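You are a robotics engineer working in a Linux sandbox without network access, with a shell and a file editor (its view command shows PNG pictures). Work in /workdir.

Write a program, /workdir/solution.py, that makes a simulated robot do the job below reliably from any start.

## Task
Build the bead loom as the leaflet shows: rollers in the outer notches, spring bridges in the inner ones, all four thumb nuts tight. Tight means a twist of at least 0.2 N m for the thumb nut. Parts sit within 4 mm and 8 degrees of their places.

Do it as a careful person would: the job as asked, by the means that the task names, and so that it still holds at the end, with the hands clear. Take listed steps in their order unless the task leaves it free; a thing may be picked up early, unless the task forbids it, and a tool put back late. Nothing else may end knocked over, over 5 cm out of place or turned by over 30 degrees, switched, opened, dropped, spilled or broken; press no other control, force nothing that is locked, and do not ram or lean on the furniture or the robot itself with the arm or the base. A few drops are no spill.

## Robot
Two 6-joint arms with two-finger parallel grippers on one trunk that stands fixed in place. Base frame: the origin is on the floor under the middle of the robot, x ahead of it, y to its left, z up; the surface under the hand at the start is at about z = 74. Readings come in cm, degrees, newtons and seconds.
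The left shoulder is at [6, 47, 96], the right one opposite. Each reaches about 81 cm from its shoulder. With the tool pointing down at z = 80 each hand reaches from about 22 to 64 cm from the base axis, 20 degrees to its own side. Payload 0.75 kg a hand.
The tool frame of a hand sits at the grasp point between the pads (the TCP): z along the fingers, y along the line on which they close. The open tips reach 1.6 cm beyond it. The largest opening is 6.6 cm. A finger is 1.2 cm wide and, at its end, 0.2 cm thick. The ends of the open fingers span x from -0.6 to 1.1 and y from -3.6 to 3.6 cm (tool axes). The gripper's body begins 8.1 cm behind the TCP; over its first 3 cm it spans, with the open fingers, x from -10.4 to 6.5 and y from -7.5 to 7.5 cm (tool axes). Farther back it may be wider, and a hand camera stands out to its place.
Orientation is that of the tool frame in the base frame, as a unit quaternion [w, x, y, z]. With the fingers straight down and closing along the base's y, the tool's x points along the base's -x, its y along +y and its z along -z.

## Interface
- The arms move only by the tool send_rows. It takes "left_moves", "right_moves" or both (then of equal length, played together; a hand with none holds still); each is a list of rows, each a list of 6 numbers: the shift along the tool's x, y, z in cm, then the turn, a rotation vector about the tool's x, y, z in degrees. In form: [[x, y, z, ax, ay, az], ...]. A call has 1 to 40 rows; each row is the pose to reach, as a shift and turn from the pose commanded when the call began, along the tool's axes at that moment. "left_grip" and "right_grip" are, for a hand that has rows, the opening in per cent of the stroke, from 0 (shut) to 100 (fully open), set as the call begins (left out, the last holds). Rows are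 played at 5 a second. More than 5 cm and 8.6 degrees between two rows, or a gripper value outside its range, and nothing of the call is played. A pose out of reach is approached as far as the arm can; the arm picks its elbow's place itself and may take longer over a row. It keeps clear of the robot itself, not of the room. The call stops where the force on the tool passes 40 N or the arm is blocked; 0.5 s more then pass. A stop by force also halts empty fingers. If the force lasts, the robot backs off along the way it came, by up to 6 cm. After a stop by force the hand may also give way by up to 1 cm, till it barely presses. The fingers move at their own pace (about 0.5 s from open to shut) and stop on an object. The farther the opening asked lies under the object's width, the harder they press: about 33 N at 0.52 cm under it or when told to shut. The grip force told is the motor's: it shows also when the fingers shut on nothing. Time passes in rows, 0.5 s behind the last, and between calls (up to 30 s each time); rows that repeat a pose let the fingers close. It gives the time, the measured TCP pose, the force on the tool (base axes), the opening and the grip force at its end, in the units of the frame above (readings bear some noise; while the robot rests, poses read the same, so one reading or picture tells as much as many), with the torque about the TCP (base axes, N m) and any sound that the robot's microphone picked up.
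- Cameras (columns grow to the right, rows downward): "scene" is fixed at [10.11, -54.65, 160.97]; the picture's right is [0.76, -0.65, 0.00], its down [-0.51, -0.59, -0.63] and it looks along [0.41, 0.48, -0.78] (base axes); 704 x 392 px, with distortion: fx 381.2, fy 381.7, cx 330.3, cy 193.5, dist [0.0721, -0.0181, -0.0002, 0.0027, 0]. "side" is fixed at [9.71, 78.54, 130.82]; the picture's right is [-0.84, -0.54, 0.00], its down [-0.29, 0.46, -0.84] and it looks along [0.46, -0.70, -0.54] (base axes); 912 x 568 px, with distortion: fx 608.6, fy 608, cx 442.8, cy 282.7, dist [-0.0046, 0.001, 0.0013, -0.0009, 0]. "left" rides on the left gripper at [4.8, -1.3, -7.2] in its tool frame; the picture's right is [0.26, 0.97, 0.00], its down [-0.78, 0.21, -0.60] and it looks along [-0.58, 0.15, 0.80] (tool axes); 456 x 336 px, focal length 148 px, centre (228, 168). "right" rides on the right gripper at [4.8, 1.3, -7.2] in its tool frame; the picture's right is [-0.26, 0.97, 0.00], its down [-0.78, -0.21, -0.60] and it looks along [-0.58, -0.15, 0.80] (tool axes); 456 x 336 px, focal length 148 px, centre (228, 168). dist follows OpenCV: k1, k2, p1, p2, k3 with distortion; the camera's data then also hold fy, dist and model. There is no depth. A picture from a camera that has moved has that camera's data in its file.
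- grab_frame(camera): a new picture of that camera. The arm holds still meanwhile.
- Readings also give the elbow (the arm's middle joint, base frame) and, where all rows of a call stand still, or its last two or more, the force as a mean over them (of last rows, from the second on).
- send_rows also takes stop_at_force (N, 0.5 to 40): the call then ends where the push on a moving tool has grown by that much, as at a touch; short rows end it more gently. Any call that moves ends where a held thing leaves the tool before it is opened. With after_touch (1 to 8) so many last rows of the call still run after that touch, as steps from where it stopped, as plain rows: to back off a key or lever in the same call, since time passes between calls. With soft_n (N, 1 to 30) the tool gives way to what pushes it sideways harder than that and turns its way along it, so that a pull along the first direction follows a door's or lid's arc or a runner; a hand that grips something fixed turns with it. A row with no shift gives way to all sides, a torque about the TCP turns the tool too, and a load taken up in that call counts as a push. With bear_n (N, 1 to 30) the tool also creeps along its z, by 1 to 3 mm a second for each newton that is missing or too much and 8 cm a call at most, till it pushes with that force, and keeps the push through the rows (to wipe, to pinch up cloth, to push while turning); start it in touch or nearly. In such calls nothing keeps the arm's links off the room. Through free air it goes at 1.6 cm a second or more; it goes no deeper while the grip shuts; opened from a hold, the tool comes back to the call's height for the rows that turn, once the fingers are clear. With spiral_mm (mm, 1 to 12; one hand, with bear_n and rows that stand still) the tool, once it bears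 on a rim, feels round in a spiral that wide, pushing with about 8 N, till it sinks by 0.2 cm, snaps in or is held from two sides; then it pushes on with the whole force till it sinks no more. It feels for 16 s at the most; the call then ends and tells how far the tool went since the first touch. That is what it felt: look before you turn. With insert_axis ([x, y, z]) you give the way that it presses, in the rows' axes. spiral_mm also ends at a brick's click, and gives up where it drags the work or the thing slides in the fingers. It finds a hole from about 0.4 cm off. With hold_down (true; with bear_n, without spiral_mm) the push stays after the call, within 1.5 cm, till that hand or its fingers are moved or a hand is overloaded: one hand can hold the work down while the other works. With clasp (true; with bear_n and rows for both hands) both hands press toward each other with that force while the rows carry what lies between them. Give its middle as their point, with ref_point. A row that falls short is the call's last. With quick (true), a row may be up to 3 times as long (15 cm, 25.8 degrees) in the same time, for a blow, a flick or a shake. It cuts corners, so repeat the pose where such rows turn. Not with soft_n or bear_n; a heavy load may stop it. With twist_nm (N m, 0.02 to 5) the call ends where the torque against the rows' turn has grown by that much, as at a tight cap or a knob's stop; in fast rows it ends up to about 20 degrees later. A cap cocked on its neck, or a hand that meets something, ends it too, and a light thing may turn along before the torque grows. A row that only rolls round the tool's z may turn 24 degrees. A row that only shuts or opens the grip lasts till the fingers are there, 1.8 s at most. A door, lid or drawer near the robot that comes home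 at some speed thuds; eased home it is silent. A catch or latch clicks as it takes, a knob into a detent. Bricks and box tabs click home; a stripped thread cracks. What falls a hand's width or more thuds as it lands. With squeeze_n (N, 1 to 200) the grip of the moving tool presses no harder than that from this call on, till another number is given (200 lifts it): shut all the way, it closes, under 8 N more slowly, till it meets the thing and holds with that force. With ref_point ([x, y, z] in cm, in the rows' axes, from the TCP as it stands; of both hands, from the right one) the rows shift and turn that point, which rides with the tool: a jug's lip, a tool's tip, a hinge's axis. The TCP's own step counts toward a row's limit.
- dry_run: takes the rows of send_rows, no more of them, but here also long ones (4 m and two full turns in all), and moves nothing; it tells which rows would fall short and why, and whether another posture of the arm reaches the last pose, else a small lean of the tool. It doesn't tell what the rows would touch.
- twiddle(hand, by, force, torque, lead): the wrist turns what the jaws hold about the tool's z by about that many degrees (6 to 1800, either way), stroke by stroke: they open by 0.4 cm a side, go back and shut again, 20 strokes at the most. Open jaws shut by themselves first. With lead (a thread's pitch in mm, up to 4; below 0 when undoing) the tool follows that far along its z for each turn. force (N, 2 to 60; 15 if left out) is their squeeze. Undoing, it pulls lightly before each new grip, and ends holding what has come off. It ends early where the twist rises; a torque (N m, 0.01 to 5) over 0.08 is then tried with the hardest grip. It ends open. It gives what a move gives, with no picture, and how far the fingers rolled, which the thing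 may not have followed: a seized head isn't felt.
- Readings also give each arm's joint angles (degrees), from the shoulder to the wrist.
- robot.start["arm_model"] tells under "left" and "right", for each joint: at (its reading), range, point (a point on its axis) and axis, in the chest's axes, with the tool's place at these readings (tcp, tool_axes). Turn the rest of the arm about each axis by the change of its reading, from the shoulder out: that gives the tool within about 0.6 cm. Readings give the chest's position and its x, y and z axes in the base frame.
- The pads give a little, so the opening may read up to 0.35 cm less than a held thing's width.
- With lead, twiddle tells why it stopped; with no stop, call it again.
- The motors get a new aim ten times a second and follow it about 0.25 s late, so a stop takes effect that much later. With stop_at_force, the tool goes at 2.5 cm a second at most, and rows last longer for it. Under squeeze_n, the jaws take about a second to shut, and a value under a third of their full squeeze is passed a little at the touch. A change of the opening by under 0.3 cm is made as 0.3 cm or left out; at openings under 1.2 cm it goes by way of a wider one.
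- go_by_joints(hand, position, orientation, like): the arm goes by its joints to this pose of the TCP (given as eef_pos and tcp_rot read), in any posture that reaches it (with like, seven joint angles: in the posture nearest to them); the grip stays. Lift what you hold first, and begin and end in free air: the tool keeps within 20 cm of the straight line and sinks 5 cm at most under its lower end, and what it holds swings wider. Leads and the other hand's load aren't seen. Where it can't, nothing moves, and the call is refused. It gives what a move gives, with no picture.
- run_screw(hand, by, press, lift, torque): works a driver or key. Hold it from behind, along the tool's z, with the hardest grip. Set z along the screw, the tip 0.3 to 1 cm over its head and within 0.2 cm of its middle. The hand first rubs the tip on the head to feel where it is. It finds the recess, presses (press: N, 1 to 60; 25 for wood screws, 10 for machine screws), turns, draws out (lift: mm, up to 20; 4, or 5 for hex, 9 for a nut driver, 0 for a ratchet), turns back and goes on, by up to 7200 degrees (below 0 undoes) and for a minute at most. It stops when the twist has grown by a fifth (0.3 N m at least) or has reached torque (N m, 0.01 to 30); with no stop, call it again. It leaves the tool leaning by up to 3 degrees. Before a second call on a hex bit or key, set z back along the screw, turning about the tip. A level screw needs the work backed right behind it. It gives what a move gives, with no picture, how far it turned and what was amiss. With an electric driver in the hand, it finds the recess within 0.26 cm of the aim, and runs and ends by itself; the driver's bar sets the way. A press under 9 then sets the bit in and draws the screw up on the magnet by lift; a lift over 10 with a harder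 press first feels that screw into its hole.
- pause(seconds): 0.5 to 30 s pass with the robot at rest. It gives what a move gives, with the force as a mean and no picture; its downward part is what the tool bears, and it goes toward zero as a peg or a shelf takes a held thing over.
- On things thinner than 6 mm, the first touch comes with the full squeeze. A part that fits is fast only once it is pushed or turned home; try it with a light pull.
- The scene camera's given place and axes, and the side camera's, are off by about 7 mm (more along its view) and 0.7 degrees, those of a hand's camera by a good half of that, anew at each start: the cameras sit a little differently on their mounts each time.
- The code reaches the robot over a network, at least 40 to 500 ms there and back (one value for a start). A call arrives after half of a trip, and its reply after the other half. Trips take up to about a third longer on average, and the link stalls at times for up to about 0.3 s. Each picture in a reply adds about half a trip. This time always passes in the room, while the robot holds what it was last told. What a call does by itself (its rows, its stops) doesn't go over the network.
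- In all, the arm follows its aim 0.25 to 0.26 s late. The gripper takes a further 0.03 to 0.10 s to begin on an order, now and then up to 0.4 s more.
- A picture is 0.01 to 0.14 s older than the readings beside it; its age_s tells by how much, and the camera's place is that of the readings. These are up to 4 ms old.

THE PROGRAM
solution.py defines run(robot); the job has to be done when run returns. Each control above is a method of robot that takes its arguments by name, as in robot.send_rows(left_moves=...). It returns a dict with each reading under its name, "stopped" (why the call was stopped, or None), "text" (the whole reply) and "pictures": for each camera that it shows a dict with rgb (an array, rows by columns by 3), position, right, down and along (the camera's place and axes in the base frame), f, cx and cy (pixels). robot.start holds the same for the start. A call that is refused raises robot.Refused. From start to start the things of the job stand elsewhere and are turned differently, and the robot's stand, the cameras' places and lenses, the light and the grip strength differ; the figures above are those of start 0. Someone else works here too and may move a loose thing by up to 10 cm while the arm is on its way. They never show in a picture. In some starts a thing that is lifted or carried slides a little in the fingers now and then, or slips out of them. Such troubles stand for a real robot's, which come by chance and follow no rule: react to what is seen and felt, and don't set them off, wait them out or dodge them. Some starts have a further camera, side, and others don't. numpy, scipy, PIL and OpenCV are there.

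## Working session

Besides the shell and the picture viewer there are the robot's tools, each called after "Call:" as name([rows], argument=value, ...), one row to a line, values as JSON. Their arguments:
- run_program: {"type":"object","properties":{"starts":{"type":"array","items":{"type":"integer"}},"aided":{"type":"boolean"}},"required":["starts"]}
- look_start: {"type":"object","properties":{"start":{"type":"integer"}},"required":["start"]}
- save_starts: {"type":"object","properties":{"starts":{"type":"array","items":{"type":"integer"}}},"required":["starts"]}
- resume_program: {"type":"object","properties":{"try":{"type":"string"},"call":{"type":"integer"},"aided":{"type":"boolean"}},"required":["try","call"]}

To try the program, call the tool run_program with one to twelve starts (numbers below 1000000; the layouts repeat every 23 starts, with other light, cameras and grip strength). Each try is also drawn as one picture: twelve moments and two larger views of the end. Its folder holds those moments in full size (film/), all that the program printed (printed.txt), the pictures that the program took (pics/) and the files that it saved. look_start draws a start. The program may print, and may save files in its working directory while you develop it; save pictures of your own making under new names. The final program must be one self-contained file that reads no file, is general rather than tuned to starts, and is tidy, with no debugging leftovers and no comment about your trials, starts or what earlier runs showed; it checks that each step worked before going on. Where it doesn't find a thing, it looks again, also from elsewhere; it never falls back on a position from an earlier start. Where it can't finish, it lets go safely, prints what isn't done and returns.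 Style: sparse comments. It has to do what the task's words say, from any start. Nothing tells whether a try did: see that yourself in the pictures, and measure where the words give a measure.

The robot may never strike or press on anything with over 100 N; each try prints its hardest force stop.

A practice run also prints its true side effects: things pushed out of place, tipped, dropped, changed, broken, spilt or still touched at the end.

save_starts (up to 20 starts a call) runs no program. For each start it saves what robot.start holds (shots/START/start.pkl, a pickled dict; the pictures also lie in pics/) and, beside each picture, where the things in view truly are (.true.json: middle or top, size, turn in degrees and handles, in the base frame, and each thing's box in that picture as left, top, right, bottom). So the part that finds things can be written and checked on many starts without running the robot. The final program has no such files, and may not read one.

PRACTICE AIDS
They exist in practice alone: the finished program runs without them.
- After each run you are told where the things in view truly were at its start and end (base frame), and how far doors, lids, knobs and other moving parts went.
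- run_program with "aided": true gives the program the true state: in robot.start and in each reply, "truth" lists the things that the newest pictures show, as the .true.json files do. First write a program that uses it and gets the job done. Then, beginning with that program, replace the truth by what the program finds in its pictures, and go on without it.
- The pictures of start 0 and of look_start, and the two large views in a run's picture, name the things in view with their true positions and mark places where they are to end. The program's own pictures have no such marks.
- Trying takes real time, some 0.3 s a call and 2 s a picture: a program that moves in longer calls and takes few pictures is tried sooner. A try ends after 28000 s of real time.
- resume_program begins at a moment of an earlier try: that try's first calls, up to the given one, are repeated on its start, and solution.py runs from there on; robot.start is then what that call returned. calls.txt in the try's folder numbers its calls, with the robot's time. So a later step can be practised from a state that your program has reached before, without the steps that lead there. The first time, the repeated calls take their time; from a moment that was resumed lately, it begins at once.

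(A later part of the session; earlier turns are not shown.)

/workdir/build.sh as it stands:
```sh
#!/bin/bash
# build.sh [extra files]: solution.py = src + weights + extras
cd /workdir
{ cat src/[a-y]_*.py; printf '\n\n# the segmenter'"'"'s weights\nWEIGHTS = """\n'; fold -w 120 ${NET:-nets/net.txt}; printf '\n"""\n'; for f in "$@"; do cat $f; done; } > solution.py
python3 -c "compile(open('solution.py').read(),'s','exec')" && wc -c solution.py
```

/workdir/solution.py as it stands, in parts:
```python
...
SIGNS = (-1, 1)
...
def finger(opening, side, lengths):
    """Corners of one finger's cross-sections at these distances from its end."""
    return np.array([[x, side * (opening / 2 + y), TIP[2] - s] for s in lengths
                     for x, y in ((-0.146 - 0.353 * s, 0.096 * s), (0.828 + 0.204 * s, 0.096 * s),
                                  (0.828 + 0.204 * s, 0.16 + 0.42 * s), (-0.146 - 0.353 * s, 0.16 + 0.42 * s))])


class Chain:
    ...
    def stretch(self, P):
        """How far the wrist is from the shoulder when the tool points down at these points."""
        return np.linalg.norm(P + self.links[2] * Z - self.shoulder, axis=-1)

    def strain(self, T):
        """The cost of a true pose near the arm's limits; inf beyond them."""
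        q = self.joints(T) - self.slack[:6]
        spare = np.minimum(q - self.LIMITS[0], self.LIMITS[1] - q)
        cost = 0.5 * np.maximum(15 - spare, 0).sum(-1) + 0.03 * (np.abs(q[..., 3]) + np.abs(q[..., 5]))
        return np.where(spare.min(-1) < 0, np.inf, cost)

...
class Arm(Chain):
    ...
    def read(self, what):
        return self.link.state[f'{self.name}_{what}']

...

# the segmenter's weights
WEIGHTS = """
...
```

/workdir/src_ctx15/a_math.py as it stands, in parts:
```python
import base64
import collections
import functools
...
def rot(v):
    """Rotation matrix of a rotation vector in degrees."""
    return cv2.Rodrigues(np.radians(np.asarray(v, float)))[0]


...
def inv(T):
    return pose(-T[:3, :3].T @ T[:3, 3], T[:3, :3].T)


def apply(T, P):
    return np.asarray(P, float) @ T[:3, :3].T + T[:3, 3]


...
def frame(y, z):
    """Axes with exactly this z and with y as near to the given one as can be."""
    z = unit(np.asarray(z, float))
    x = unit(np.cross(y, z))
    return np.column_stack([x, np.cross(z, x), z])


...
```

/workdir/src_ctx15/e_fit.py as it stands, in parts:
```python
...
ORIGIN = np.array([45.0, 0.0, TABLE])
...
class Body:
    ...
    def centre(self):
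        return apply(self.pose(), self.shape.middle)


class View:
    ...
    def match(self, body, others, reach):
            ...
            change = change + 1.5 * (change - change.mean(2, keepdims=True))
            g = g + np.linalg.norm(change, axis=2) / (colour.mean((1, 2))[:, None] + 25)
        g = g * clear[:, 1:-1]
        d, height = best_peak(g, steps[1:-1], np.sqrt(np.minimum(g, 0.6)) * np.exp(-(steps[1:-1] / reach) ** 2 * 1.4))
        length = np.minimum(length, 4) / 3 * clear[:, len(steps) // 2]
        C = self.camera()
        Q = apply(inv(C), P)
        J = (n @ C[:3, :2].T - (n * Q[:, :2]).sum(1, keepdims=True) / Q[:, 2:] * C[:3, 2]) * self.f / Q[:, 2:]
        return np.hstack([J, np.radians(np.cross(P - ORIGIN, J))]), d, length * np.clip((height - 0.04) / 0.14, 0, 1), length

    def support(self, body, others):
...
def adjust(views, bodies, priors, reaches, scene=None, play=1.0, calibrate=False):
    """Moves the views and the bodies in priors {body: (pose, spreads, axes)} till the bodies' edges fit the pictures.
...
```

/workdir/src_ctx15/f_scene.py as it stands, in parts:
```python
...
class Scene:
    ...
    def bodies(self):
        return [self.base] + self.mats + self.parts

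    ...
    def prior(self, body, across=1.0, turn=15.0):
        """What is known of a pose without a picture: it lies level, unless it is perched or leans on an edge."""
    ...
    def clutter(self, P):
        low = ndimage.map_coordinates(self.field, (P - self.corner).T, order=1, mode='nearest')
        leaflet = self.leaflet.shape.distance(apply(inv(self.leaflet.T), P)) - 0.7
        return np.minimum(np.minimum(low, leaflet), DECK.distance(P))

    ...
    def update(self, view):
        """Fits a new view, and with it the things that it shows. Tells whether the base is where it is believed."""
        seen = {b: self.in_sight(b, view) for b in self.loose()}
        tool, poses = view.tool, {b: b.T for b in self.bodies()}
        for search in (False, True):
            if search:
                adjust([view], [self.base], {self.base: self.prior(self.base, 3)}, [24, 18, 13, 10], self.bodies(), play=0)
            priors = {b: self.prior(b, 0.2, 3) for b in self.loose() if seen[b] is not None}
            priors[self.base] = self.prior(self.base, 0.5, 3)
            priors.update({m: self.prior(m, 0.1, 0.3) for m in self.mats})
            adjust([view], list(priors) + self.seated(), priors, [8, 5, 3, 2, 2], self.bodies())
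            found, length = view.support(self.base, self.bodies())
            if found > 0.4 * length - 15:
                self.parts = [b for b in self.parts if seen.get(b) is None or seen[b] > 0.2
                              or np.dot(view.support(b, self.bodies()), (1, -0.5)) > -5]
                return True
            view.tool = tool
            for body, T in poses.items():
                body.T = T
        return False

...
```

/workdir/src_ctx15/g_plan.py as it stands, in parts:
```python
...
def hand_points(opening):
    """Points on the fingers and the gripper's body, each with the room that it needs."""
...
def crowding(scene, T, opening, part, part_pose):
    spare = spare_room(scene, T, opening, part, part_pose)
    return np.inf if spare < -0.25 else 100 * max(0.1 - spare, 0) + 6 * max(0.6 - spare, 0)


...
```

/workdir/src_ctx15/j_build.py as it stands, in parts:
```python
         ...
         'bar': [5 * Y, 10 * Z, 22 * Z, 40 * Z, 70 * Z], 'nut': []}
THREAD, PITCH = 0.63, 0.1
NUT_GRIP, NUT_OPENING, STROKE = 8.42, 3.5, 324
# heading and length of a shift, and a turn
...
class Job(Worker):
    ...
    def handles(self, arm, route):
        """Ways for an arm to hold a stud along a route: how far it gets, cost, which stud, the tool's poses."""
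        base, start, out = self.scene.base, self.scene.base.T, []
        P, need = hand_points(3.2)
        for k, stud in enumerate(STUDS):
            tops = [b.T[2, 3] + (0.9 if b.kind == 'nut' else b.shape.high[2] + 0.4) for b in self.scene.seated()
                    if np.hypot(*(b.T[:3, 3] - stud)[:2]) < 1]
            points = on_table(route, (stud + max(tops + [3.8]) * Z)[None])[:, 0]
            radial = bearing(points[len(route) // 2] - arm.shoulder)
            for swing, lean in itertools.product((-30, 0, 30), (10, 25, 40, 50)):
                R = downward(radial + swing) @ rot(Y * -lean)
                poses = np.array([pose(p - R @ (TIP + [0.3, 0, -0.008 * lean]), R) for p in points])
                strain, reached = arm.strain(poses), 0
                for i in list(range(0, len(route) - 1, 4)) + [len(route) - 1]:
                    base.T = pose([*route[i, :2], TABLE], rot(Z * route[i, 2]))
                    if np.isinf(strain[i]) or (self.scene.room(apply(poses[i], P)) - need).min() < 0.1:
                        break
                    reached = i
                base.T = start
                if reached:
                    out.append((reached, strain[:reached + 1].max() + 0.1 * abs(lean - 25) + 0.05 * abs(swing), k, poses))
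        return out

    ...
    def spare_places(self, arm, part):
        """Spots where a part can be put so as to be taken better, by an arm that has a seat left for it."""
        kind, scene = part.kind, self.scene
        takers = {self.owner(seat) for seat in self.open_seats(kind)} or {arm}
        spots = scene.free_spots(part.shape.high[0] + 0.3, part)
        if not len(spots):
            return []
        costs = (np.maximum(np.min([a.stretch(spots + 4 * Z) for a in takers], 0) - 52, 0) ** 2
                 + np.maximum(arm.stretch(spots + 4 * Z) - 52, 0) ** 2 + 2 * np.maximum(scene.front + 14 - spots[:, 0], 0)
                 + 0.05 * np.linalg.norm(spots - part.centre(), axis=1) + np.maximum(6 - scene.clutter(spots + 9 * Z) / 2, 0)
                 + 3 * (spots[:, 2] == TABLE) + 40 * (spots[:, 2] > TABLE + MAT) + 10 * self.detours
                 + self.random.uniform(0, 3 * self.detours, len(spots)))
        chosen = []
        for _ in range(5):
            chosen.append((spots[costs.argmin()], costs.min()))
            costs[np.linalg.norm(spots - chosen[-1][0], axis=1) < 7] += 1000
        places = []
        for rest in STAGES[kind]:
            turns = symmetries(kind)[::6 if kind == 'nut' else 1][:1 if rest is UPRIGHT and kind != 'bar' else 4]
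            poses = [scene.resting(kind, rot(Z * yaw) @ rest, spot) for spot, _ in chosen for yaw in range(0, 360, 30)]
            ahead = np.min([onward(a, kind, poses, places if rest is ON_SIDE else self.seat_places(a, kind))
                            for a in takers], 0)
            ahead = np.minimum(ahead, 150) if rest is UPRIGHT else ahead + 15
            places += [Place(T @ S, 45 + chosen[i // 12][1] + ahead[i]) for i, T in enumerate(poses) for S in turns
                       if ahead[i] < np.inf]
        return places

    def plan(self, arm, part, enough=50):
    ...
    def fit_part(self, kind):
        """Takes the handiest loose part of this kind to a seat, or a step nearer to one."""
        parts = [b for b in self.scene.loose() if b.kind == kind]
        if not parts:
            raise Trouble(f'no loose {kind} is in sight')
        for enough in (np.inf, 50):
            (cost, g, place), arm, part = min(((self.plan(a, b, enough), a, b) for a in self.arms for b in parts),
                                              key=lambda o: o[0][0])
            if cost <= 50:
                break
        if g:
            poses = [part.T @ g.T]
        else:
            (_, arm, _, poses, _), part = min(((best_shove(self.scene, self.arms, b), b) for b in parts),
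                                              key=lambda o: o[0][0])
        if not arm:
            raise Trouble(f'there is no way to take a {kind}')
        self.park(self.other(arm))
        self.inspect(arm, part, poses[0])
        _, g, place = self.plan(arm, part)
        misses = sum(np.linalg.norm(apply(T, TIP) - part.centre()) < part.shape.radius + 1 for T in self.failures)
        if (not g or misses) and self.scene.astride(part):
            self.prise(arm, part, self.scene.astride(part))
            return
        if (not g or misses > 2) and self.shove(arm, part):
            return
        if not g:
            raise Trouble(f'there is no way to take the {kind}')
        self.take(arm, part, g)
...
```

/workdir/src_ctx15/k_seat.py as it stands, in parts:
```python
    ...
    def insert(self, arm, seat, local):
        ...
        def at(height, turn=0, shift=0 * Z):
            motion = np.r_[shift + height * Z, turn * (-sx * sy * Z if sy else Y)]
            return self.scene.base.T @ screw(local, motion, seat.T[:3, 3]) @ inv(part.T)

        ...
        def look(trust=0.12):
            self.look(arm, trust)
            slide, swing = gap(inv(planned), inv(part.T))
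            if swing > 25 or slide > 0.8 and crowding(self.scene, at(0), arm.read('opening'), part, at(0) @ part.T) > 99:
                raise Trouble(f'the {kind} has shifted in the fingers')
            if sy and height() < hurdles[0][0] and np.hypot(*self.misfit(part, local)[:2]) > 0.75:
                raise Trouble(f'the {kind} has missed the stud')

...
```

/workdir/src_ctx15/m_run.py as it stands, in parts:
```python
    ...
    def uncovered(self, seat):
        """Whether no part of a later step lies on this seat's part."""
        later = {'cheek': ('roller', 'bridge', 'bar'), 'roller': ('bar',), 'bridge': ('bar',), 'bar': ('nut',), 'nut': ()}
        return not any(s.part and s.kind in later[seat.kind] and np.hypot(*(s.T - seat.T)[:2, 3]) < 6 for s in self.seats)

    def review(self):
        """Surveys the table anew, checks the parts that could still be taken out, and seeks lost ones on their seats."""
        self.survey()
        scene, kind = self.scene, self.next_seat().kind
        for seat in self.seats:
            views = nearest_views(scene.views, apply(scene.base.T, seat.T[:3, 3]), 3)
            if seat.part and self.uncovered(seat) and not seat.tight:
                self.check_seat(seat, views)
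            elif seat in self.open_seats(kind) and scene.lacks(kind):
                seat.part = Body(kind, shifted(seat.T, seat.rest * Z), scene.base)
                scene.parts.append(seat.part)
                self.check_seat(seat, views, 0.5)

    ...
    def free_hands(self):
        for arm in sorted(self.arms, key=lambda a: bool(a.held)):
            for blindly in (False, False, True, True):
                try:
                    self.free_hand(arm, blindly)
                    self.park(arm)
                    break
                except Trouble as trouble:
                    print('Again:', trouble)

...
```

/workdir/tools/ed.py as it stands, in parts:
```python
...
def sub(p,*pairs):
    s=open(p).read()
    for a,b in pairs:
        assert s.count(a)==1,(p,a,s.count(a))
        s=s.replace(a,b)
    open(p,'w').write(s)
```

```bash
cd /workdir && cat src/g_plan.py; awk 'length>120{print FILENAME":"FNR": "length}' src/*.py
```

```text
# ---------------------------------------------------------------- grasps

HANDOVER, LEAST_DEPTH, TOOTH = 70, 0.7, 2 * (NOTCH_X - 0.48)


@functools.lru_cache(64)
def hand_points(opening):
    """Points on the fingers and the gripper's body, each with the room that it needs."""
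    rings = np.vstack([finger(opening, s, (0, 0.4, 0.8, 1.3, 1.9, 2.6, 3.3, 4.1, 5.0)) for s in SIGNS]).reshape(-1, 4, 3)
    fingers = np.vstack([(1 - t) * rings + t * np.roll(rings, 1, 1) for t in (0, 1 / 3, 2 / 3)]).reshape(-1, 3)
    knuckles = grid(np.linspace(-2.5, 3, 5), [s * (opening / 2 + y) for s in SIGNS for y in (0.7, 2.4)], [-4.5, -6.3])
    body = [grid(np.linspace(-3, 3, 5), np.linspace(-7.5, 7.5, 11), [-8.1]), grid([-3, 3], [-7.5, 7.5], [-11]),
            grid(np.linspace(-10.4, -4, 5), np.linspace(-3, 3, 5), [-8.1]), grid([-10.4], [-3, 3], [-12]),
            grid([4.5, 6.5], np.linspace(-3, 3, 5), [-7.0]), grid([-4, 0, 4], [-4, 0, 4], [-15, -20, -24])]
    P = np.vstack([fingers] + [b.reshape(-1, 3) for b in [knuckles] + body])
    return P, np.clip(0.1 + 0.07 * (TIP[2] - P[:, 2]), 0, 0.7)


def hand_gap(A, a_opening, B, b_opening):
    """The spare room between two hands."""
    (P, p_need), (Q, q_need) = hand_points(a_opening), hand_points(b_opening)
    return (cdist(apply(A, P), apply(B, Q)) - 3 * (p_need[:, None] + q_need)).min()


class Grasp:
    """The tool's pose on a part before and after the fingers have squared it up, and how awkward that is."""

    def __init__(self, T, hold, width, opening, cost):
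        self.T, self.hold, self.width, self.opening, self.cost = T, hold, width, min(opening, OPEN), cost


def pinches(kind):
    """Closing axis, width, play of the open jaws, the fingertips' places, and cost of each way to pinch a part."""
    if kind == 'cheek':
        yield Y, 1.8, 1.6, [(0, 0, 3.0)], 0
        yield Y, 1.8, 1.4, [(x, 0, z) for x in (-1.8, 1.8) for z in (2.2, 3.2)] + [(0, 0, 3.9), (0, 0, 1.6)], 6
        yield Z, SEAT_Z, 1.3, [(x, y, SEAT_Z / 2) for x in (-0.6, 0.6) for y in (-0.3, 0.3)], 5
        notches = [(0, s * y, z) for s in SIGNS for y, z in ((0.1, 4.8), (0.1, 5.05), (0.25, 5.15), (0.4, 5.25))]
        yield X, TOOTH, 0.6, notches, 20
    elif kind == 'roller':
        yield Y, 2.2, 1.2, [(0, 0, -0.75)], 0
        yield Y, 2.2, 1.0, [(x, 0, -0.75) for x in (-2, -1, 1, 2)], 6
        yield Y, 2.2, 1.1, [(x, 0, -0.3) for x in (-1.5, 0, 1.5)], 14
    elif kind == 'bridge':
        yield Y, 1.2, 1.4, [(0, 0, 1.2)], 0
        yield Y, 1.2, 1.0, [(x, 0, 1.3) for x in (-2, -1, 1, 2)], 6
        yield Z, 2.9, 1.2, [(x, y, 1.45) for x in (-2.2, 2.2) for y in (-0.3, 0.3)], 5
    elif kind == 'bar':
        yield Y, 1.8, 1.3, [(0, 0, 0.25), (0, 0, 0.85)], 0
        yield Y, 1.8, 0.9, [(x, 0, z) for x in (-1.2, 0, 1.2) for z in (0.4, 0.7)], 6
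        yield X, 5.8, 0.8, [(0, y, 0.55) for y in (-0.3, 0.3)], 10
    else:
        for yaw in range(0, 180, 15):
            yield heading(yaw), 2.54, 1.2, [(0, 0, 0.55)], 0
            yield heading(yaw), 2.54, 0.9, [(0, 0, 0.9)], 6


@functools.cache
def grasps(kind):
    out, tip = [], TIP if kind != 'nut' else np.array([0.1, 0, TIP[2]])
    skews = [(s, pose(R=rot(X * s)) @ pose(-tip)) for s in ((0, -12, 12, -24, 24) if kind != 'nut' else (0, -12, 12))]
    for axis, width, play, points, cost in pinches(kind):
        for pitch, sign in itertools.product(range(0, 360, 10), SIGNS):
            A = frame(sign * axis, rot(axis * pitch) @ (Y if axis[2] else Z))
            for point in points:
                depth = 10 - SHAPES[kind].hit(point - axis * (width / 2 - 0.12) - 10 * A[:, 2], A.T[2:])[0]
                short = max(LEAST_DEPTH - depth, 0)
                if short < 0.35:
                    T = pose(point + short * A[:, 2], A)
                    out += [Grasp(T @ S, T @ pose(-tip), width, width + play + 0.04 * abs(skew),
                                  cost + abs(skew) + 10 * short) for skew, S in skews if abs(skew) < 20 or width < 2.5]
    return out


def symmetries(kind):
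    """The turns after which a part looks the same."""
    turns = [rot(Z * t) for t in range(0, 360, 15 if kind == 'nut' else 180)]
    if kind == 'bar':
        turns += [R @ UPSIDE_DOWN for R in turns]
    return [pose(SHAPES[kind].middle - R @ SHAPES[kind].middle, R) for R in turns]


def tilt(T):
    return np.degrees(np.arccos(np.clip(-T[..., 2, 2], -1, 1)))


def spare_room(scene, T, opening, part, part_pose):
    """The room that the hand has to spare at this pose and on its way down to it."""
    P, need = hand_points(opening)
    P = apply(T, P)
    P, need = np.vstack([P, P + 1.5 * Z, P + 4 * Z]), np.tile(need, 3)
    own = part.shape.distance(apply(inv(part_pose), P)) + 0.15
    return (np.minimum(scene.room(P, part), own) - need).min()


def crowding(scene, T, opening, part, part_pose):
    spare = spare_room(scene, T, opening, part, part_pose)
    return np.inf if spare < -0.25 else 100 * max(0.1 - spare, 0) + 6 * max(0.6 - spare, 0)


def grasp_crowding(scene, part, g):
    """The cost of the things around a grasp, with those that the closing fingers would meet."""
    if part.on:
        return 0
    tips = np.vstack([finger(opening, s, (0, 0.3)) for s in SIGNS for opening in np.arange(g.width, g.opening, 0.3)])
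    cost = crowding(scene, part.T @ g.T, g.opening, part, part.T)
    return cost + (cost < np.inf and 300 * max(0.05 - scene.room(apply(part.T @ g.T, tips), part).min(), 0))


class Place:
    """Where a part may be put: a seat, a spot from which it can be taken anew, or the other hand's grasp."""

    def __init__(self, T, cost=0, seat=None, grasp=None):
        self.T, self.cost, self.seat, self.grasp = T, cost, seat, grasp

    def costs(self, arm, holds):
        """What it costs an arm to put a part here in each of these holds."""
        costs = awkwardness(arm, self.T @ holds, 55, 0.3)
        if self.seat:
            over = awkwardness(arm, shifted(self.T, (self.seat.hurdles[0][0] + 0.8) * Z) @ holds, 50, 0.3)
            costs = np.maximum(costs, over) + 0.06 * np.maximum(tilt(self.T @ holds) - 15, 0) ** 2
        if self.seat and self.seat.kind == 'cheek':
            # A cheek that is pushed from the side, or beside its bore, binds on the stud.
            aside = np.abs(holds[:, 0, :3] @ TIP + holds[:, 0, 3])
            costs += 0.12 * np.maximum(tilt(self.T @ holds) - 15, 0) ** 2 + 60 * np.maximum(aside - 0.7, 0) ** 2
        return self.cost + costs


def awkwardness(arm, T, most_tilt, most_bank):
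    """The costs of tool poses; inf where the tool, or the line on which it closes, is too far out of level."""
    costs, ok = np.full(len(T), np.inf), (tilt(T) <= most_tilt) & (np.abs(T[:, 2, 1]) < most_bank)
    if ok.any():
        costs[ok] = arm.strain(T[ok]) + 0.2 * tilt(T[ok]) + 0.004 * tilt(T[ok]) ** 2
    return costs


def putting(arm, places, holds):
    return np.array([p.costs(arm, holds) for p in places]).reshape(len(places), len(holds))


def onward(arm, kind, poses, places):
    """Roughly what it would cost an arm to take a part from each of these poses to one of the places."""
    holds = np.array([g.hold for g in grasps(kind) if g.cost < 6])
    ends = putting(arm, places, holds).min(0, initial=np.inf)
    holds, ends = holds[ends < np.inf], ends[ends < np.inf]
    return np.array([(awkwardness(arm, T @ holds, 55, 0.1) + ends).min(initial=np.inf) for T in poses])


def takings(arm, part, failures):
    """The grasps in which an arm can take a part, their costs, and the tool's poses on the part."""
    if part.on is arm:
        return [arm.grasp], np.zeros(1), inv(part.T)[None]
    options = grasps(part.kind)
    A = part.T @ np.array([g.T for g in options])
    costs = awkwardness(arm, A, 64, 0.65) + [g.cost for g in options]
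    for T in failures:
        costs += 15 * (np.abs(A - T).max((1, 2)) < 0.6)
    keep = np.flatnonzero(costs < np.inf)
    return [options[i] for i in keep], costs[keep], np.array([options[i].hold for i in keep]).reshape(-1, 4, 4)


def best_plan(scene, arm, part, places, failures):
    """The cheapest grasp that both takes a part and puts it in one of these places: cost, grasp, place."""
    options, first, holds = takings(arm, part, failures)
    costs = first + putting(arm, places, holds)
    best, at_source, budget = (np.inf, None, None), {}, 600
    for k in np.argsort(costs, axis=None):
        i, j = divmod(k, len(options))
        place, g, cost = places[i], options[j], costs[i, j]
        if cost >= best[0] or budget < 0:
            break
        if g not in at_source:
            at_source[g] = grasp_crowding(scene, part, g)
            budget -= 0.25
        if cost + at_source[g] < best[0]:
            cost += at_source[g] + crowding(scene, place.T @ holds[j], g.width + 0.7, part, place.T)
            best, budget = min(best, (cost, g, place), key=lambda o: o[0]), budget - 1
    return best


def best_meeting(giver, hold, opening, taker, kind):
    """The cost and the place in the air at which the other hand takes a held part by its sides, from its top."""
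    best = (np.inf, None)
    for g in grasps(kind):
        if abs(g.T[2, 1]) > 0.01 or g.T[2, 2] > -0.8 or g.cost > 6 or g.T[:3, 2] @ hold[:3, 2] > 0.501:
            continue
        spare = hand_gap(hold, opening, g.T, g.opening)
        cost = 0.3 * tilt(g.T) + 25 * max(0.5 - spare, 0)
        if spare > -1.5 and cost < best[0]:
            axes = frame(hold[:3, 2] - g.T[:3, 2], hold[:3, 2] + g.T[:3, 2])
            turns = [rot(v) @ frame(-giver.side * Y, -Z) @ axes.T for v in itertools.product((-15, 0, 15), (0, -20, -40), [0])]
            H = np.array([pose([x, y, TABLE + 17], R) for R in turns for x in (36, 42) for y in (-6, 0, 6)])
            costs = cost + giver.strain(H @ hold) + taker.strain(H @ g.T) + taker.strain(H @ g.T @ pose(-6 * Z))
            if costs.min() < best[0]:
                best = (costs.min(), Place(H[costs.argmin()], grasp=g))
    return best


def best_handover(scene, giver, taker, part, failures, best):
    """Improves on the best plan so far, if it can, by passing a part that isn't upright to the other hand."""
    options, first, holds = takings(giver, part, failures)
    first, budget = np.where(tilt(holds) > 55, first, np.inf), 30
    for j in np.argsort(first)[:400]:
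        g = options[j]
        cost = HANDOVER + first[j] + grasp_crowding(scene, part, g)
        if cost < best[0] and budget:
            more, place = best_meeting(giver, holds[j], g.opening, taker, part.kind)
            best, budget = min(best, (cost + more, g, place), key=lambda o: o[0]), budget - 1
    return best


def taking_cost(scene, arms, part, T):
    """Roughly how hard it would be to take a part if it lay in this pose."""
    best = 300
    for arm in arms:
        options, costs, _ = takings(arm, Body(part.kind, T), [])
        for j in np.argsort(costs)[np.unique((np.linspace(0, 0.99, 25) ** 2 * len(costs)).astype(int))[:len(costs)]]:
            if costs[j] < best - 3:
                spare = spare_room(scene, T @ options[j].T, options[j].opening, part, T)
                best = min(best, costs[j] + np.interp(spare, [-5, -0.3, 0.1, 0.6], [200, 70, 3, 0]))
    return best + 3 * max(min(arm.stretch(apply(T, part.shape.middle)) for arm in arms) - 60, 0)


def slides(scene, part):
    """How a part slides when a fingertip pushes squarely on its side: the point, the way, the motion step by step."""
    P, centre = apply(part.T, part.shape.edges[::3, :3]), part.centre()
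    _, size, yaw = cv2.minAreaRect(P[:, :2].astype(np.float32))
    level, top, gyration = P[:, 2].min() + 0.55, P[:, 2].max(), np.dot(size, size) / 8
    P[:, 2] = np.maximum(P[:, 2], level - 0.15)
    room = np.minimum(scene.room(P, part), 0.2) - 0.25
    for side, share in itertools.product(range(4), (-0.3, -0.12, 0, 0.12, 0.3)):
        way, aside = heading(yaw + 90 * side), share * size[1 - side % 2]
        start = np.r_[centre[:2], level] + aside * np.cross(way, Z) - 10 * way
        run = part.shape.hit(apply(inv(part.T), start), (way @ part.T[:3, :3])[None])[0]
        twist = np.r_[way, np.degrees(aside / gyration) * Z] / (1 + aside ** 2 / gyration)
        motions = [np.eye(4)]
        while run < np.inf and len(motions) < 16 and (scene.room(apply(motions[-1], P), part) > room).all():
            motions.append(screw(motions[-1], 0.5 * twist, centre))
            if len(motions) % 5 == 1 and apply(motions[-1], centre)[0] > min(scene.front + 8, centre[0]):
                step = scene.floor(start + np.outer(run - np.arange(3), way)).max()
                yield start + run * way + max(min(step + 0.3, top - 0.5) - level, 0) * Z, way, motions[:]


def best_shove(scene, arms, part):
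    """The cheapest push with a fingertip after which a part can be taken: cost, arm, opening, poses, part's pose."""
    ways = [(np.mean([taking_cost(scene, arms, part, M @ part.T) for M in motions[-3::2]]) + 0.5 * len(motions),
             point, way, motions) for point, way, motions in slides(scene, part)]
    leans = [downward(swing) @ rot(Y * -lean) @ rot(Z * roll)
             for swing in range(-60, 61, 15) for lean in (10, 20, 30, 40, 50, 60) for roll in range(-150, 151, 30)]
    best, tips = (np.inf, None, None, None, None), [(0, TIP)] + [(OPEN, TIP + s * OPEN / 2 * Y) for s in SIGNS]
    worst = max(taking_cost(scene, arms, part, part.T) + 4, 200)
    ways = sorted((w for w in ways if w[0] < worst), key=lambda w: w[0])
    for (gain, point, way, motions), arm, (opening, tip) in itertools.product(ways, arms, tips):
        (P, need), gain = hand_points(opening), gain + opening
        starts = np.array([pose(point - R @ tip, R) for R in rot(Z * bearing(point - arm.shoulder)) @ leans])
        ends = pose(apply(motions[-1], point) - point) @ starts
        for T, cost in zip(starts, gain + awkwardness(arm, ends, 64, 1)):
            if cost >= best[0] or (scene.room(apply(T, P), part) < need - 0.3).any():
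                continue
            back = next((b for b in np.arange(0, 2, 0.25)
                         if part.shape.distance(apply(inv(part.T) @ shifted(T, -b * way), P)).min() > 0), 9)
            path = [point - (back + 0.6) * way] + [apply(M, point - back * way) for M in motions]
            poses = np.array([shifted(T, p - point) for p in path])
            cost = gain + awkwardness(arm, poses, 64, 1).max() + 6 * back * (part.centre()[2] - point[2] + 1)
            if back < 2 and cost < best[0] and all(
                    (scene.room(apply(A, P), part) > need - 0.2).all()
                    and part.shape.distance(apply(inv(M @ part.T) @ A, P[P[:, 1] * tip[1] <= 0])).min() > opening / 5 - 1
                    for A, M in zip(poses[1:], motions)):
                cost += crowding(scene, poses[0], opening, part, part.T)
                best = min(best, (cost, arm, opening, poses, motions[-1] @ part.T), key=lambda o: o[0])
    return best
src/e_fit.py:171: 125
src/f_scene.py:262: 123
src/g_plan.py:11: 121
src/g_plan.py:193: 127
src/g_plan.py:269: 121
src/j_build.py:123: 122
src/j_build.py:186: 122
src/j_build.py:187: 125
src/k_seat.py:25: 121
src/m_run.py:9: 122
src/m_run.py:10: 122
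src/m_run.py:13: 121
```

```bash
cd /workdir && grep -h "  > " runs/04[34]_*/dev.txt | sed 's/^[^|]*| //; s/[0-9][0-9.]*/N/g' | cut -c1-200 | sort | uniq -c | sort -rn | head -30; sed -n '/^\[8[0-4][0-9] /,/^\[1170 /p' runs/044_start241/dev.txt | grep -v "misfit\|checkpoint" | cut -c1-190 | head -50
```

```text
    775 head pan, tilt: [-N, N]
     46 stopped in row N (right hand): the torque grew by the amount asked; the commanded pose is now the measured one
     46 stopped in row N (left hand): the torque grew by the amount asked; the commanded pose is now the measured one
     28 the right tool went since the first touch: [-N, -N, -N] / stopped in row N (right hand): it sank and bears again, or is held from two sides; the commanded pose is now the measured one
     22 the left tool went since the first touch: [-N, N, -N] / stopped in row N (left hand): it sank and bears again, or is held from two sides; the commanded pose is now the measured one
      9 the left tool went since the first touch: [-N, N, -N]
      8 the right tool went since the first touch: [-N, -N, -N]
      7 stopped in row N (left hand): the held thing left the tool; the commanded pose is now the measured one
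      6 the left tool went since the first touch: [N, N, -N] / stopped in row N (left hand): it sank and bears again, or is held from two sides; the commanded pose is now the measured one
      5 the right tool went since the first touch: [N, -N, -N] / stopped in row N (right hand): it sank and bears again, or is held from two sides; the commanded pose is now the measured one
      5 stopped in row N (right hand): the held thing left the tool; the commanded pose is now the measured one
      3 the right tool went since the first touch: [N, N, -N] / stopped in row N (right hand): it sank and bears again, or is held from two sides; the commanded pose is now the measured one
      3 the left tool went since the first touch: [N, -N, -N] / stopped in row N (left hand): it sank and bears again, or is held from two sides; the commanded pose is now the measured one
      2 the right tool went since the first touch: [N, -N, -N]
      2 the right tool went since the first touch: [-N, N, -N] / stopped in row N (right hand): it sank and bears again, or is held from two sides; the commanded pose is now the measured one
      2 head pan, tilt: [-N, N] / stopped in row N (right hand): the torque grew by the amount asked; the commanded pose is now the measured one
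      2 head pan, tilt: [-N, N] / stopped in row N (left hand): the torque grew by the amount asked; the commanded pose is now the measured one
      1 the right tool went since the first touch: [N, N, -N] / head pan, tilt: [-N, N] / stopped in row N (right hand): it sank and bears again, or is held from two sides; the commanded pose is now the measu
      1 the right tool went since the first touch: [-N, -N, -N] / head pan, tilt: [-N, N] / stopped in row N (right hand): it sank and bears again, or is held from two sides; the commanded pose is now the mea
      1 the left tool went since the first touch: [N, -N, -N] / head pan, tilt: [-N, N] / stopped in row N (left hand): it sank and bears again, or is held from two sides; the commanded pose is now the measur
      1 the left tool went since the first touch: [-N, N, N]
      1 the left tool went since the first touch: [-N, N, -N] / head pan, tilt: [-N, N]
[831 1479s]    seen nut [-0.05 -0.04  0.03 -0.06 -0.02  0.  ] 0.95 [28. 46.]
[831 1479s] NUT [-10.    4.8] True [0.01, 0.05, 0.04, 0.05, 0.0, 0.03, 0.15, 0.16, 0.21, 0.28, 0.3, 0.27, 0.28, 0.2, 0.17, 0.16, 0.1, 0.1, 0.09, 0.18, 0.22, 0.09, 0.04, 0.08, 0.17, 0.27, 0.2
[836 1493s] inspect nut [44.4  43.94 75.53] up [-0.01  0.    1.  ] moved [0.17 0.56] fix [-0.01 -0.17 -0.1  -0.07  0.2  -0.06]
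[836 1493s] take left nut tilt 0 cost 0 w 2.54 q [ -4. -51. 101.  -1.  40. -91.]
[846 1506s] TROUBLE the nut is jammed between the rails
[890 1586s] survey 16 base [33.13  5.14 88.02] stretch 53.5 front 26.0 [[32.2, 5.9, 89.0]] [ 0.6 -0.1 -0.5 -4.6 -3.9 -3.1] [-0.6  0.6 -0.6 -1.9  0.6  2.9]
[894 1602s] inspect nut [44.3  43.96 75.51] up [-0.01 -0.01  1.  ] moved [ 0.08 91.95] fix [-0.03 -0.14 -0.15 -0.11  0.14 -0.2 ]
[908 1633s] inspect nut [44.49 44.13 75.51] up [-0.    0.02  1.  ] moved [0.24 1.29] fix [-0.15 -0.12 -0.11  0.02  0.35 -0.02]
[908 1633s] take left nut tilt 1 cost 0 w 2.54 q [ -4. -51. 100.  -0.  42. -96.]
[912 1640s]   closed at 2.61 for 2.54
[917 1646s] TROUBLE the nut is jammed between the rails
[961 1726s] survey 16 base [33.11  5.16 88.09] stretch 53.5 front 26.0 [[32.2, 5.9, 89.0]] [ 0.5 -0.3 -0.3 -4.5 -3.9 -3.2] [-0.5  0.6 -0.6 -1.9  0.5  3. ]
[965 1742s] inspect nut [44.53 44.18 75.52] up [0.   0.01 1.  ] moved [ 0.1  92.18] fix [-0.06 -0.07 -0.21 -0.28  0.05 -0.15]
[979 1770s] inspect nut [44.6  44.24 75.52] up [ 0.01 -0.01  1.  ] moved [ 0.1 92. ] fix [-0.18 -0.1  -0.21 -0.23  0.09 -0.16]
[979 1770s] take left nut tilt 1 cost 0 w 2.54 q [ -4. -51. 101.  -1.  39.  87.]
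[983 1776s]   closed at 2.58 for 2.54
[988 1783s] TROUBLE the nut is jammed between the rails
[1032 1864s] survey 16 base [33.13  5.14 88.03] stretch 53.5 front 26.0 [[32.2, 5.9, 89.0]] [ 0.5 -0.1 -0.4 -4.5 -4.  -3.2] [-0.6  0.7 -0.6 -1.9  0.6  3. ]
[1036 1880s] inspect nut [44.72 44.16 75.51] up [0.01 0.   1.  ] moved [0.07 0.18] fix [-0.09 -0.04 -0.17  0.08  0.25 -0.01]
[1047 1910s] inspect nut [45.28 44.65 75.5 ] up [0.01 0.01 1.  ] moved [0.75 0.13] fix [-0.36 -0.5  -0.13 -0.6   0.62  0.12]
[1047 1910s] take left nut tilt 1 cost 0 w 2.54 q [ -3. -50.  99.   1.  41. -94.]
[1052 1918s]   closed at 3.72 for 2.54
[1052 1918s] TROUBLE the fingers did not close on the nut
[1096 1999s] survey 16 base [33.12  5.17 88.05] stretch 53.5 front 26.0 [[32.2, 5.9, 89.0]] [ 0.5 -0.3 -0.4 -4.4 -3.9 -3.3] [-0.5  0.6 -0.7 -1.9  0.7  3. ]
[1101 2015s] inspect nut [29.99 21.62 74.67] up [-0. -0.  1.] moved [0.06 0.51] fix [-0.01 -0.07  0.03  0.31 -0.04 -0.05]
[1101 2015s] take left nut tilt 10 cost 0 w 2.54 q [-41. -56. 114. -19.  29. -99.]
[1107 2022s]   held [-0.01 -0.02  0.07  0.27  0.42  0.02] support [39. 49.] fill 0.99 open 2.49
[1124 2049s]    seen nut [-0.07 -0.02  0.04  0.04 -0.16 -0.  ] 0.97 [28. 43.]
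[1124 2049s] SEATED nut [10.   4.8] truth (array([ 0.02, -0.02,  0.  ]), 39.0, 0)
[1128 2062s] inspect nut [45.44 45.1  76.06] up [-1.   -0.   -0.01] moved [  1.93 162.33] fix [-0.05 -0.05 -0.16 -0.6   0.25  0.07]
[1138 2091s] inspect nut [46.23 45.   76.05] up [-1.   -0.    0.01] moved [0.8  1.43] fix [-0.04 -0.   -0.35 -0.34 -0.16 -0.07]
[1138 2091s] take left nut tilt 39 cost 6.60483618240778 w 2.54 q [ -3. -23.  53.  -0.  99.  -0.]
[1148 2106s]   held [-0.03 -0.01  0.06  0.01 -0.08 -0.  ] support [37. 48.] fill 0.87 open 2.43
[1148 2106s] set_down [53.  44.  74.8] [0. 0. 1.] tilt 50
[1150 2112s]   held [ 0.02 -0.01 -0.06  0.63  0.41 -0.76] support [42. 49.] fill 0.76 open 2.43
[1158 2132s] inspect nut [52.94 44.06 75.5 ] up [0. 0. 1.] moved [ 0.07 89.94] fix [-0.02  0.   -0.03  0.14  0.04 -0.04]
[1158 2132s] take left nut tilt 0 cost 0 w 2.54 q [ -4. -40.  78.   0.  51.  -4.]
[1163 2140s]   > send_rows {} | stopped in row 2 (left hand): the held thing left the tool; the commanded pose is now the measured one
[1163 2140s] TROUBLE the hand did not get there: stopped in row 2 (left hand): the held thing left the tool; the commanded pose is now the measured one
[1208 2227s] survey 16 base [33.07  5.05 88.08] stretch 53.4 front 26.0 [[32.2, 5.9, 89.0]] [ 0.3  0.1 -0.3 -4.4 -4.1 -3.4] [-0.6  0.5 -0.6 -2.   0.7  2.9]
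[1212 2241s] inspect nut [52.61 44.51 75.48] up [ 0. -0.  1.] moved [0.04 0.86] fix [-0.09  0.08 -0.16  0.22 -0.04 -0.01]
[1212 2241s] take left nut tilt 0 cost 0 w 2.54 q [ -3. -40.  79.  -0.  51. -47.]
[1218 2248s]   held [-0.2  -0.    0.14  0.3   1.23 -0.01] support [44. 51.] fill 0.98 open 2.46
[1233 2274s]    seen nut [-0.1  -0.01  0.    0.1   0.01 -0.  ] 0.96 [24. 46.]
[1233 2274s] SEATED nut [10.  -4.8] truth (array([-0.02,  0.07,  0.  ]), 38.0, 0)
[1291 2383s]   > send_rows {'twist_nm': 0.15} | stopped in row 20 (left hand): the torque grew by the amount asked; the commanded pose is now the measured one
[1323 2432s]    seen nut [-0.03 -0.08 -0.06  0.36  0.2   0.  ] 0.97 [26. 48.]
[1323 2432s] NUT [10.  -4.8] True [0.03, 0.01, 0.0, 0.05, 0.04, 0.02, 0.17, 0.24, 0.29, 0.28, 0.24, 0.18, 0.17, 0.13, 0.1, 0.02, 0.11, 0.19, 0.33, 0.33, 0.28] base moved [ 0.07  0.17 -0.47] 
[1383 2542s]   > send_rows {'twist_nm': 0.15} | stopped in row 18 (left hand): the torque grew by the amount asked; the commanded pose is now the measured one
[1413 2588s]    seen nut [ 0.   -0.01  0.04  0.06  0.18 -0.  ] 0.96 [34. 45.]
```

```bash
cd /workdir && cat > tools/p2.py <<'E'
from ed import *
sub('src/a_math.py',("import base64\n",'''"""Builds the bead loom: cheeks, rollers, spring bridges, clamp bars, then the thumb nuts, tightened.

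The hand cameras survey the table; fitting the parts' shapes to their pictures finds the parts and calibrates the arms.
Lengths are in cm, angles in degrees, poses are 4 x 4 matrices.
"""
import base64
'''))
sub('src/e_fit.py',("""        return np.hstack([J, np.radians(np.cross(P - ORIGIN, J))]), d, length * np.clip((height - 0.04) / 0.14, 0, 1), length
""","""        weight = length * np.clip((height - 0.04) / 0.14, 0, 1)
        return np.hstack([J, np.radians(np.cross(P - ORIGIN, J))]), d, weight, length
"""))
sub('src/f_scene.py',("""                adjust([view], [self.base], {self.base: self.prior(self.base, 3)}, [24, 18, 13, 10], self.bodies(), play=0)
""","""                priors = {self.base: self.prior(self.base, 3)}
                adjust([view], [self.base], priors, [24, 18, 13, 10], self.bodies(), play=0)
"""))
sub('src/g_plan.py',("""    rings = np.vstack([finger(opening, s, (0, 0.4, 0.8, 1.3, 1.9, 2.6, 3.3, 4.1, 5.0)) for s in SIGNS]).reshape(-1, 4, 3)
""","""    lengths = (0, 0.4, 0.8, 1.3, 1.9, 2.6, 3.3, 4.1, 5.0)
    rings = np.vstack([finger(opening, s, lengths) for s in SIGNS]).reshape(-1, 4, 3)
"""),("""            turns = [rot(v) @ frame(-giver.side * Y, -Z) @ axes.T for v in itertools.product((-15, 0, 15), (0, -20, -40), [0])]
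""","""            leans = itertools.product((-15, 0, 15), (0, -20, -40), [0])
            turns = [rot(lean) @ frame(-giver.side * Y, -Z) @ axes.T for lean in leans]
"""),("""        (P, need), gain = hand_points(opening), gain + opening
""","""        (P, need), gain = hand_points(opening), gain + opening
        idle = P[P[:, 1] * tip[1] <= 0]
"""),("""apply(inv(M @ part.T) @ A, P[P[:, 1] * tip[1] <= 0])).min()""","""apply(inv(M @ part.T) @ A, idle)).min()"""))
sub('src/j_build.py',("""                    out.append((reached, strain[:reached + 1].max() + 0.1 * abs(lean - 25) + 0.05 * abs(swing), k, poses))
""","""                    cost = strain[:reached + 1].max() + 0.1 * abs(lean - 25) + 0.05 * abs(swing)
                    out.append((reached, cost, k, poses))
"""),("""                 + np.maximum(arm.stretch(spots + 4 * Z) - 52, 0) ** 2 + 2 * np.maximum(scene.front + 14 - spots[:, 0], 0)
                 + 0.05 * np.linalg.norm(spots - part.centre(), axis=1) + np.maximum(6 - scene.clutter(spots + 9 * Z) / 2, 0)
""","""                 + np.maximum(arm.stretch(spots + 4 * Z) - 52, 0) ** 2
                 + 2 * np.maximum(scene.front + 14 - spots[:, 0], 0)
                 + 0.05 * np.linalg.norm(spots - part.centre(), axis=1)
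                 + np.maximum(6 - scene.clutter(spots + 9 * Z) / 2, 0)
"""))
sub('src/k_seat.py',("""            if swing > 25 or slide > 0.8 and crowding(self.scene, at(0), arm.read('opening'), part, at(0) @ part.T) > 99:
""","""            cramped = slide > 0.8 and crowding(self.scene, at(0), arm.read('opening'), part, at(0) @ part.T) > 99
            if swing > 25 or cramped:
"""))
sub('src/m_run.py',("""        later = {'cheek': ('roller', 'bridge', 'bar'), 'roller': ('bar',), 'bridge': ('bar',), 'bar': ('nut',), 'nut': ()}
        return not any(s.part and s.kind in later[seat.kind] and np.hypot(*(s.T - seat.T)[:2, 3]) < 6 for s in self.seats)
""","""        near = [s for s in self.seats if np.hypot(*(s.T - seat.T)[:2, 3]) < 6]
        return not any(s.part and s.kind in COVERS[seat.kind] for s in near)
"""),('''Surveys the table anew, checks the parts that could still be taken out, and seeks lost ones on their seats.''',
'''Surveys the table anew, checks the parts that can still be taken out, and seeks lost ones on their seats.'''))
sub('src/j_build.py',("""THREAD, PITCH = 0.63, 0.1
""","""COVERS = {'cheek': ('roller', 'bridge', 'bar'), 'roller': ('bar',), 'bridge': ('bar',), 'bar': ('nut',), 'nut': ()}
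THREAD, PITCH = 0.63, 0.1
"""))
E
cd tools && python3 p2.py && cd .. && sed -i "s/print('Again:', trouble)/print('Trying again:', trouble)/" src/m_run.py && awk 'length>120{print FILENAME":"FNR": "length}' src/*.py; ./build.sh && python3 - <<'E'
import ast,collections,re
s=open('/workdir/solution.py').read()
t=ast.parse(s)
code=s[:s.index("# the segmenter's weights")]
c=collections.Counter(re.findall(r'[A-Za-z_]\w*',code))
for n in ast.walk(t):
    if isinstance(n,(ast.FunctionDef,ast.ClassDef)) and c[n.name]<2 and not n.name.startswith('__'): print('unused def',n.name)
    if isinstance(n,ast.Name) and isinstance(n.ctx,ast.Store) and c[n.id]<2: print('unused name',n.id)
    if isinstance(n,ast.Attribute) and isinstance(n.ctx,ast.Store) and c[n.attr]<2: print('unused attr',n.attr)
    if isinstance(n,ast.FunctionDef):
        used={x.id for x in ast.walk(n) if isinstance(x,ast.Name) and isinstance(x.ctx,ast.Load)}
        for a in n.args.args:
            if a.arg not in used and a.arg!='self': print('unused arg',n.name,a.arg)
        for x in ast.walk(n):
            if isinstance(x,ast.Name) and isinstance(x.ctx,ast.Store) and x.id not in used and x.id!='_': print('unused local',n.name,x.id)
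E
grep -n "#" src/*.py | grep -v "# ---" | cut -c1-170; tail -c 300 solution.py
```

```text
302484 solution.py
unused local fit_part place
unused local fit_part place
unused name WEIGHTS
src/b_shapes.py:124:# the robot's own deck and the feet of its arms, with the room that it keeps around them
src/c_arm.py:21:    # joint offsets, sag of three joints, shoulder place, tool shift and lean
src/d_net.py:7:# kernel size, channels in, channels out
src/f_scene.py:5:# the ways that a part can rest, as turns from its upright pose
src/f_scene.py:9:# the rests in which a part may be set down on its way to a seat, the most useful first
src/g_plan.py:126:            # A cheek that is pushed from the side, or beside its bore, binds on the stud.
src/i_job.py:5:# x, y (on the arm's own side), z, heading (outward) and forward tilt of the views that survey the table
src/i_job.py:182:            # The fingertips are drawn to the bottom of the notches.
src/j_build.py:8:# The heights over its seat at which a part may catch on its way down, each with the turn that takes it past.
src/j_build.py:12:# The turns, in its own axes, with which a part may lie caught over its seat.
src/j_build.py:18:# heading and length of a shift, and a turn
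src/k_seat.py:46:            # Banked, the lower edges of a bridge's tabs slide across till they catch on the notches' far walls.
src/k_seat.py:67:            # A bar tends to rest just over its seat, where the stud's thread ends.
BC=LpP3M3Y6jciN0#MSBMxim~6Q_F64d3a8%oZ0Jz>iBV9(x9(r*oNn@$hlsfG>sppB~N-48q~<U+$<0jOQf~DUZ_)O
BklG21kpeST=LZk))DqfyJksChe@bH)otszC|0a`S{)ZPC4q-lE41#WKS(DvgM`=9vGpnn(p`6Biz;FguZF4hJou)t*Q|}6xuSN;SvDBFXiKeF)n_iNEVamT
!ic=reTLJD9l28T3Fg&0Fl~9Jx@ZS#CC^yXczd~nzXUINxVcK^uE4`Kz5b|DxWXvgaQRU&zS5xo53{o*(f
"""
```

```bash
cd /workdir && cat > tools/p3.py <<'E'
from ed import *
sub('src/j_build.py',("""            (cost, g, place), arm, part = min(((self.plan(a, b, enough), a, b) for a in self.arms for b in parts),
                                              key=lambda o: o[0][0])
""","""            (cost, g, _), arm, part = min(((self.plan(a, b, enough), a, b) for a in self.arms for b in parts),
                                          key=lambda o: o[0][0])
"""),("        _, g, place = self.plan(arm, part)\n","        g = self.plan(arm, part)[1]\n"))
E
cd tools && python3 p3.py && cd .. && ./build.sh && cp solution.py final_v1.py; df -h . | tail -1
```

```text
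302469 solution.py
/dev/vda        252G   16G   66G  20% /
```

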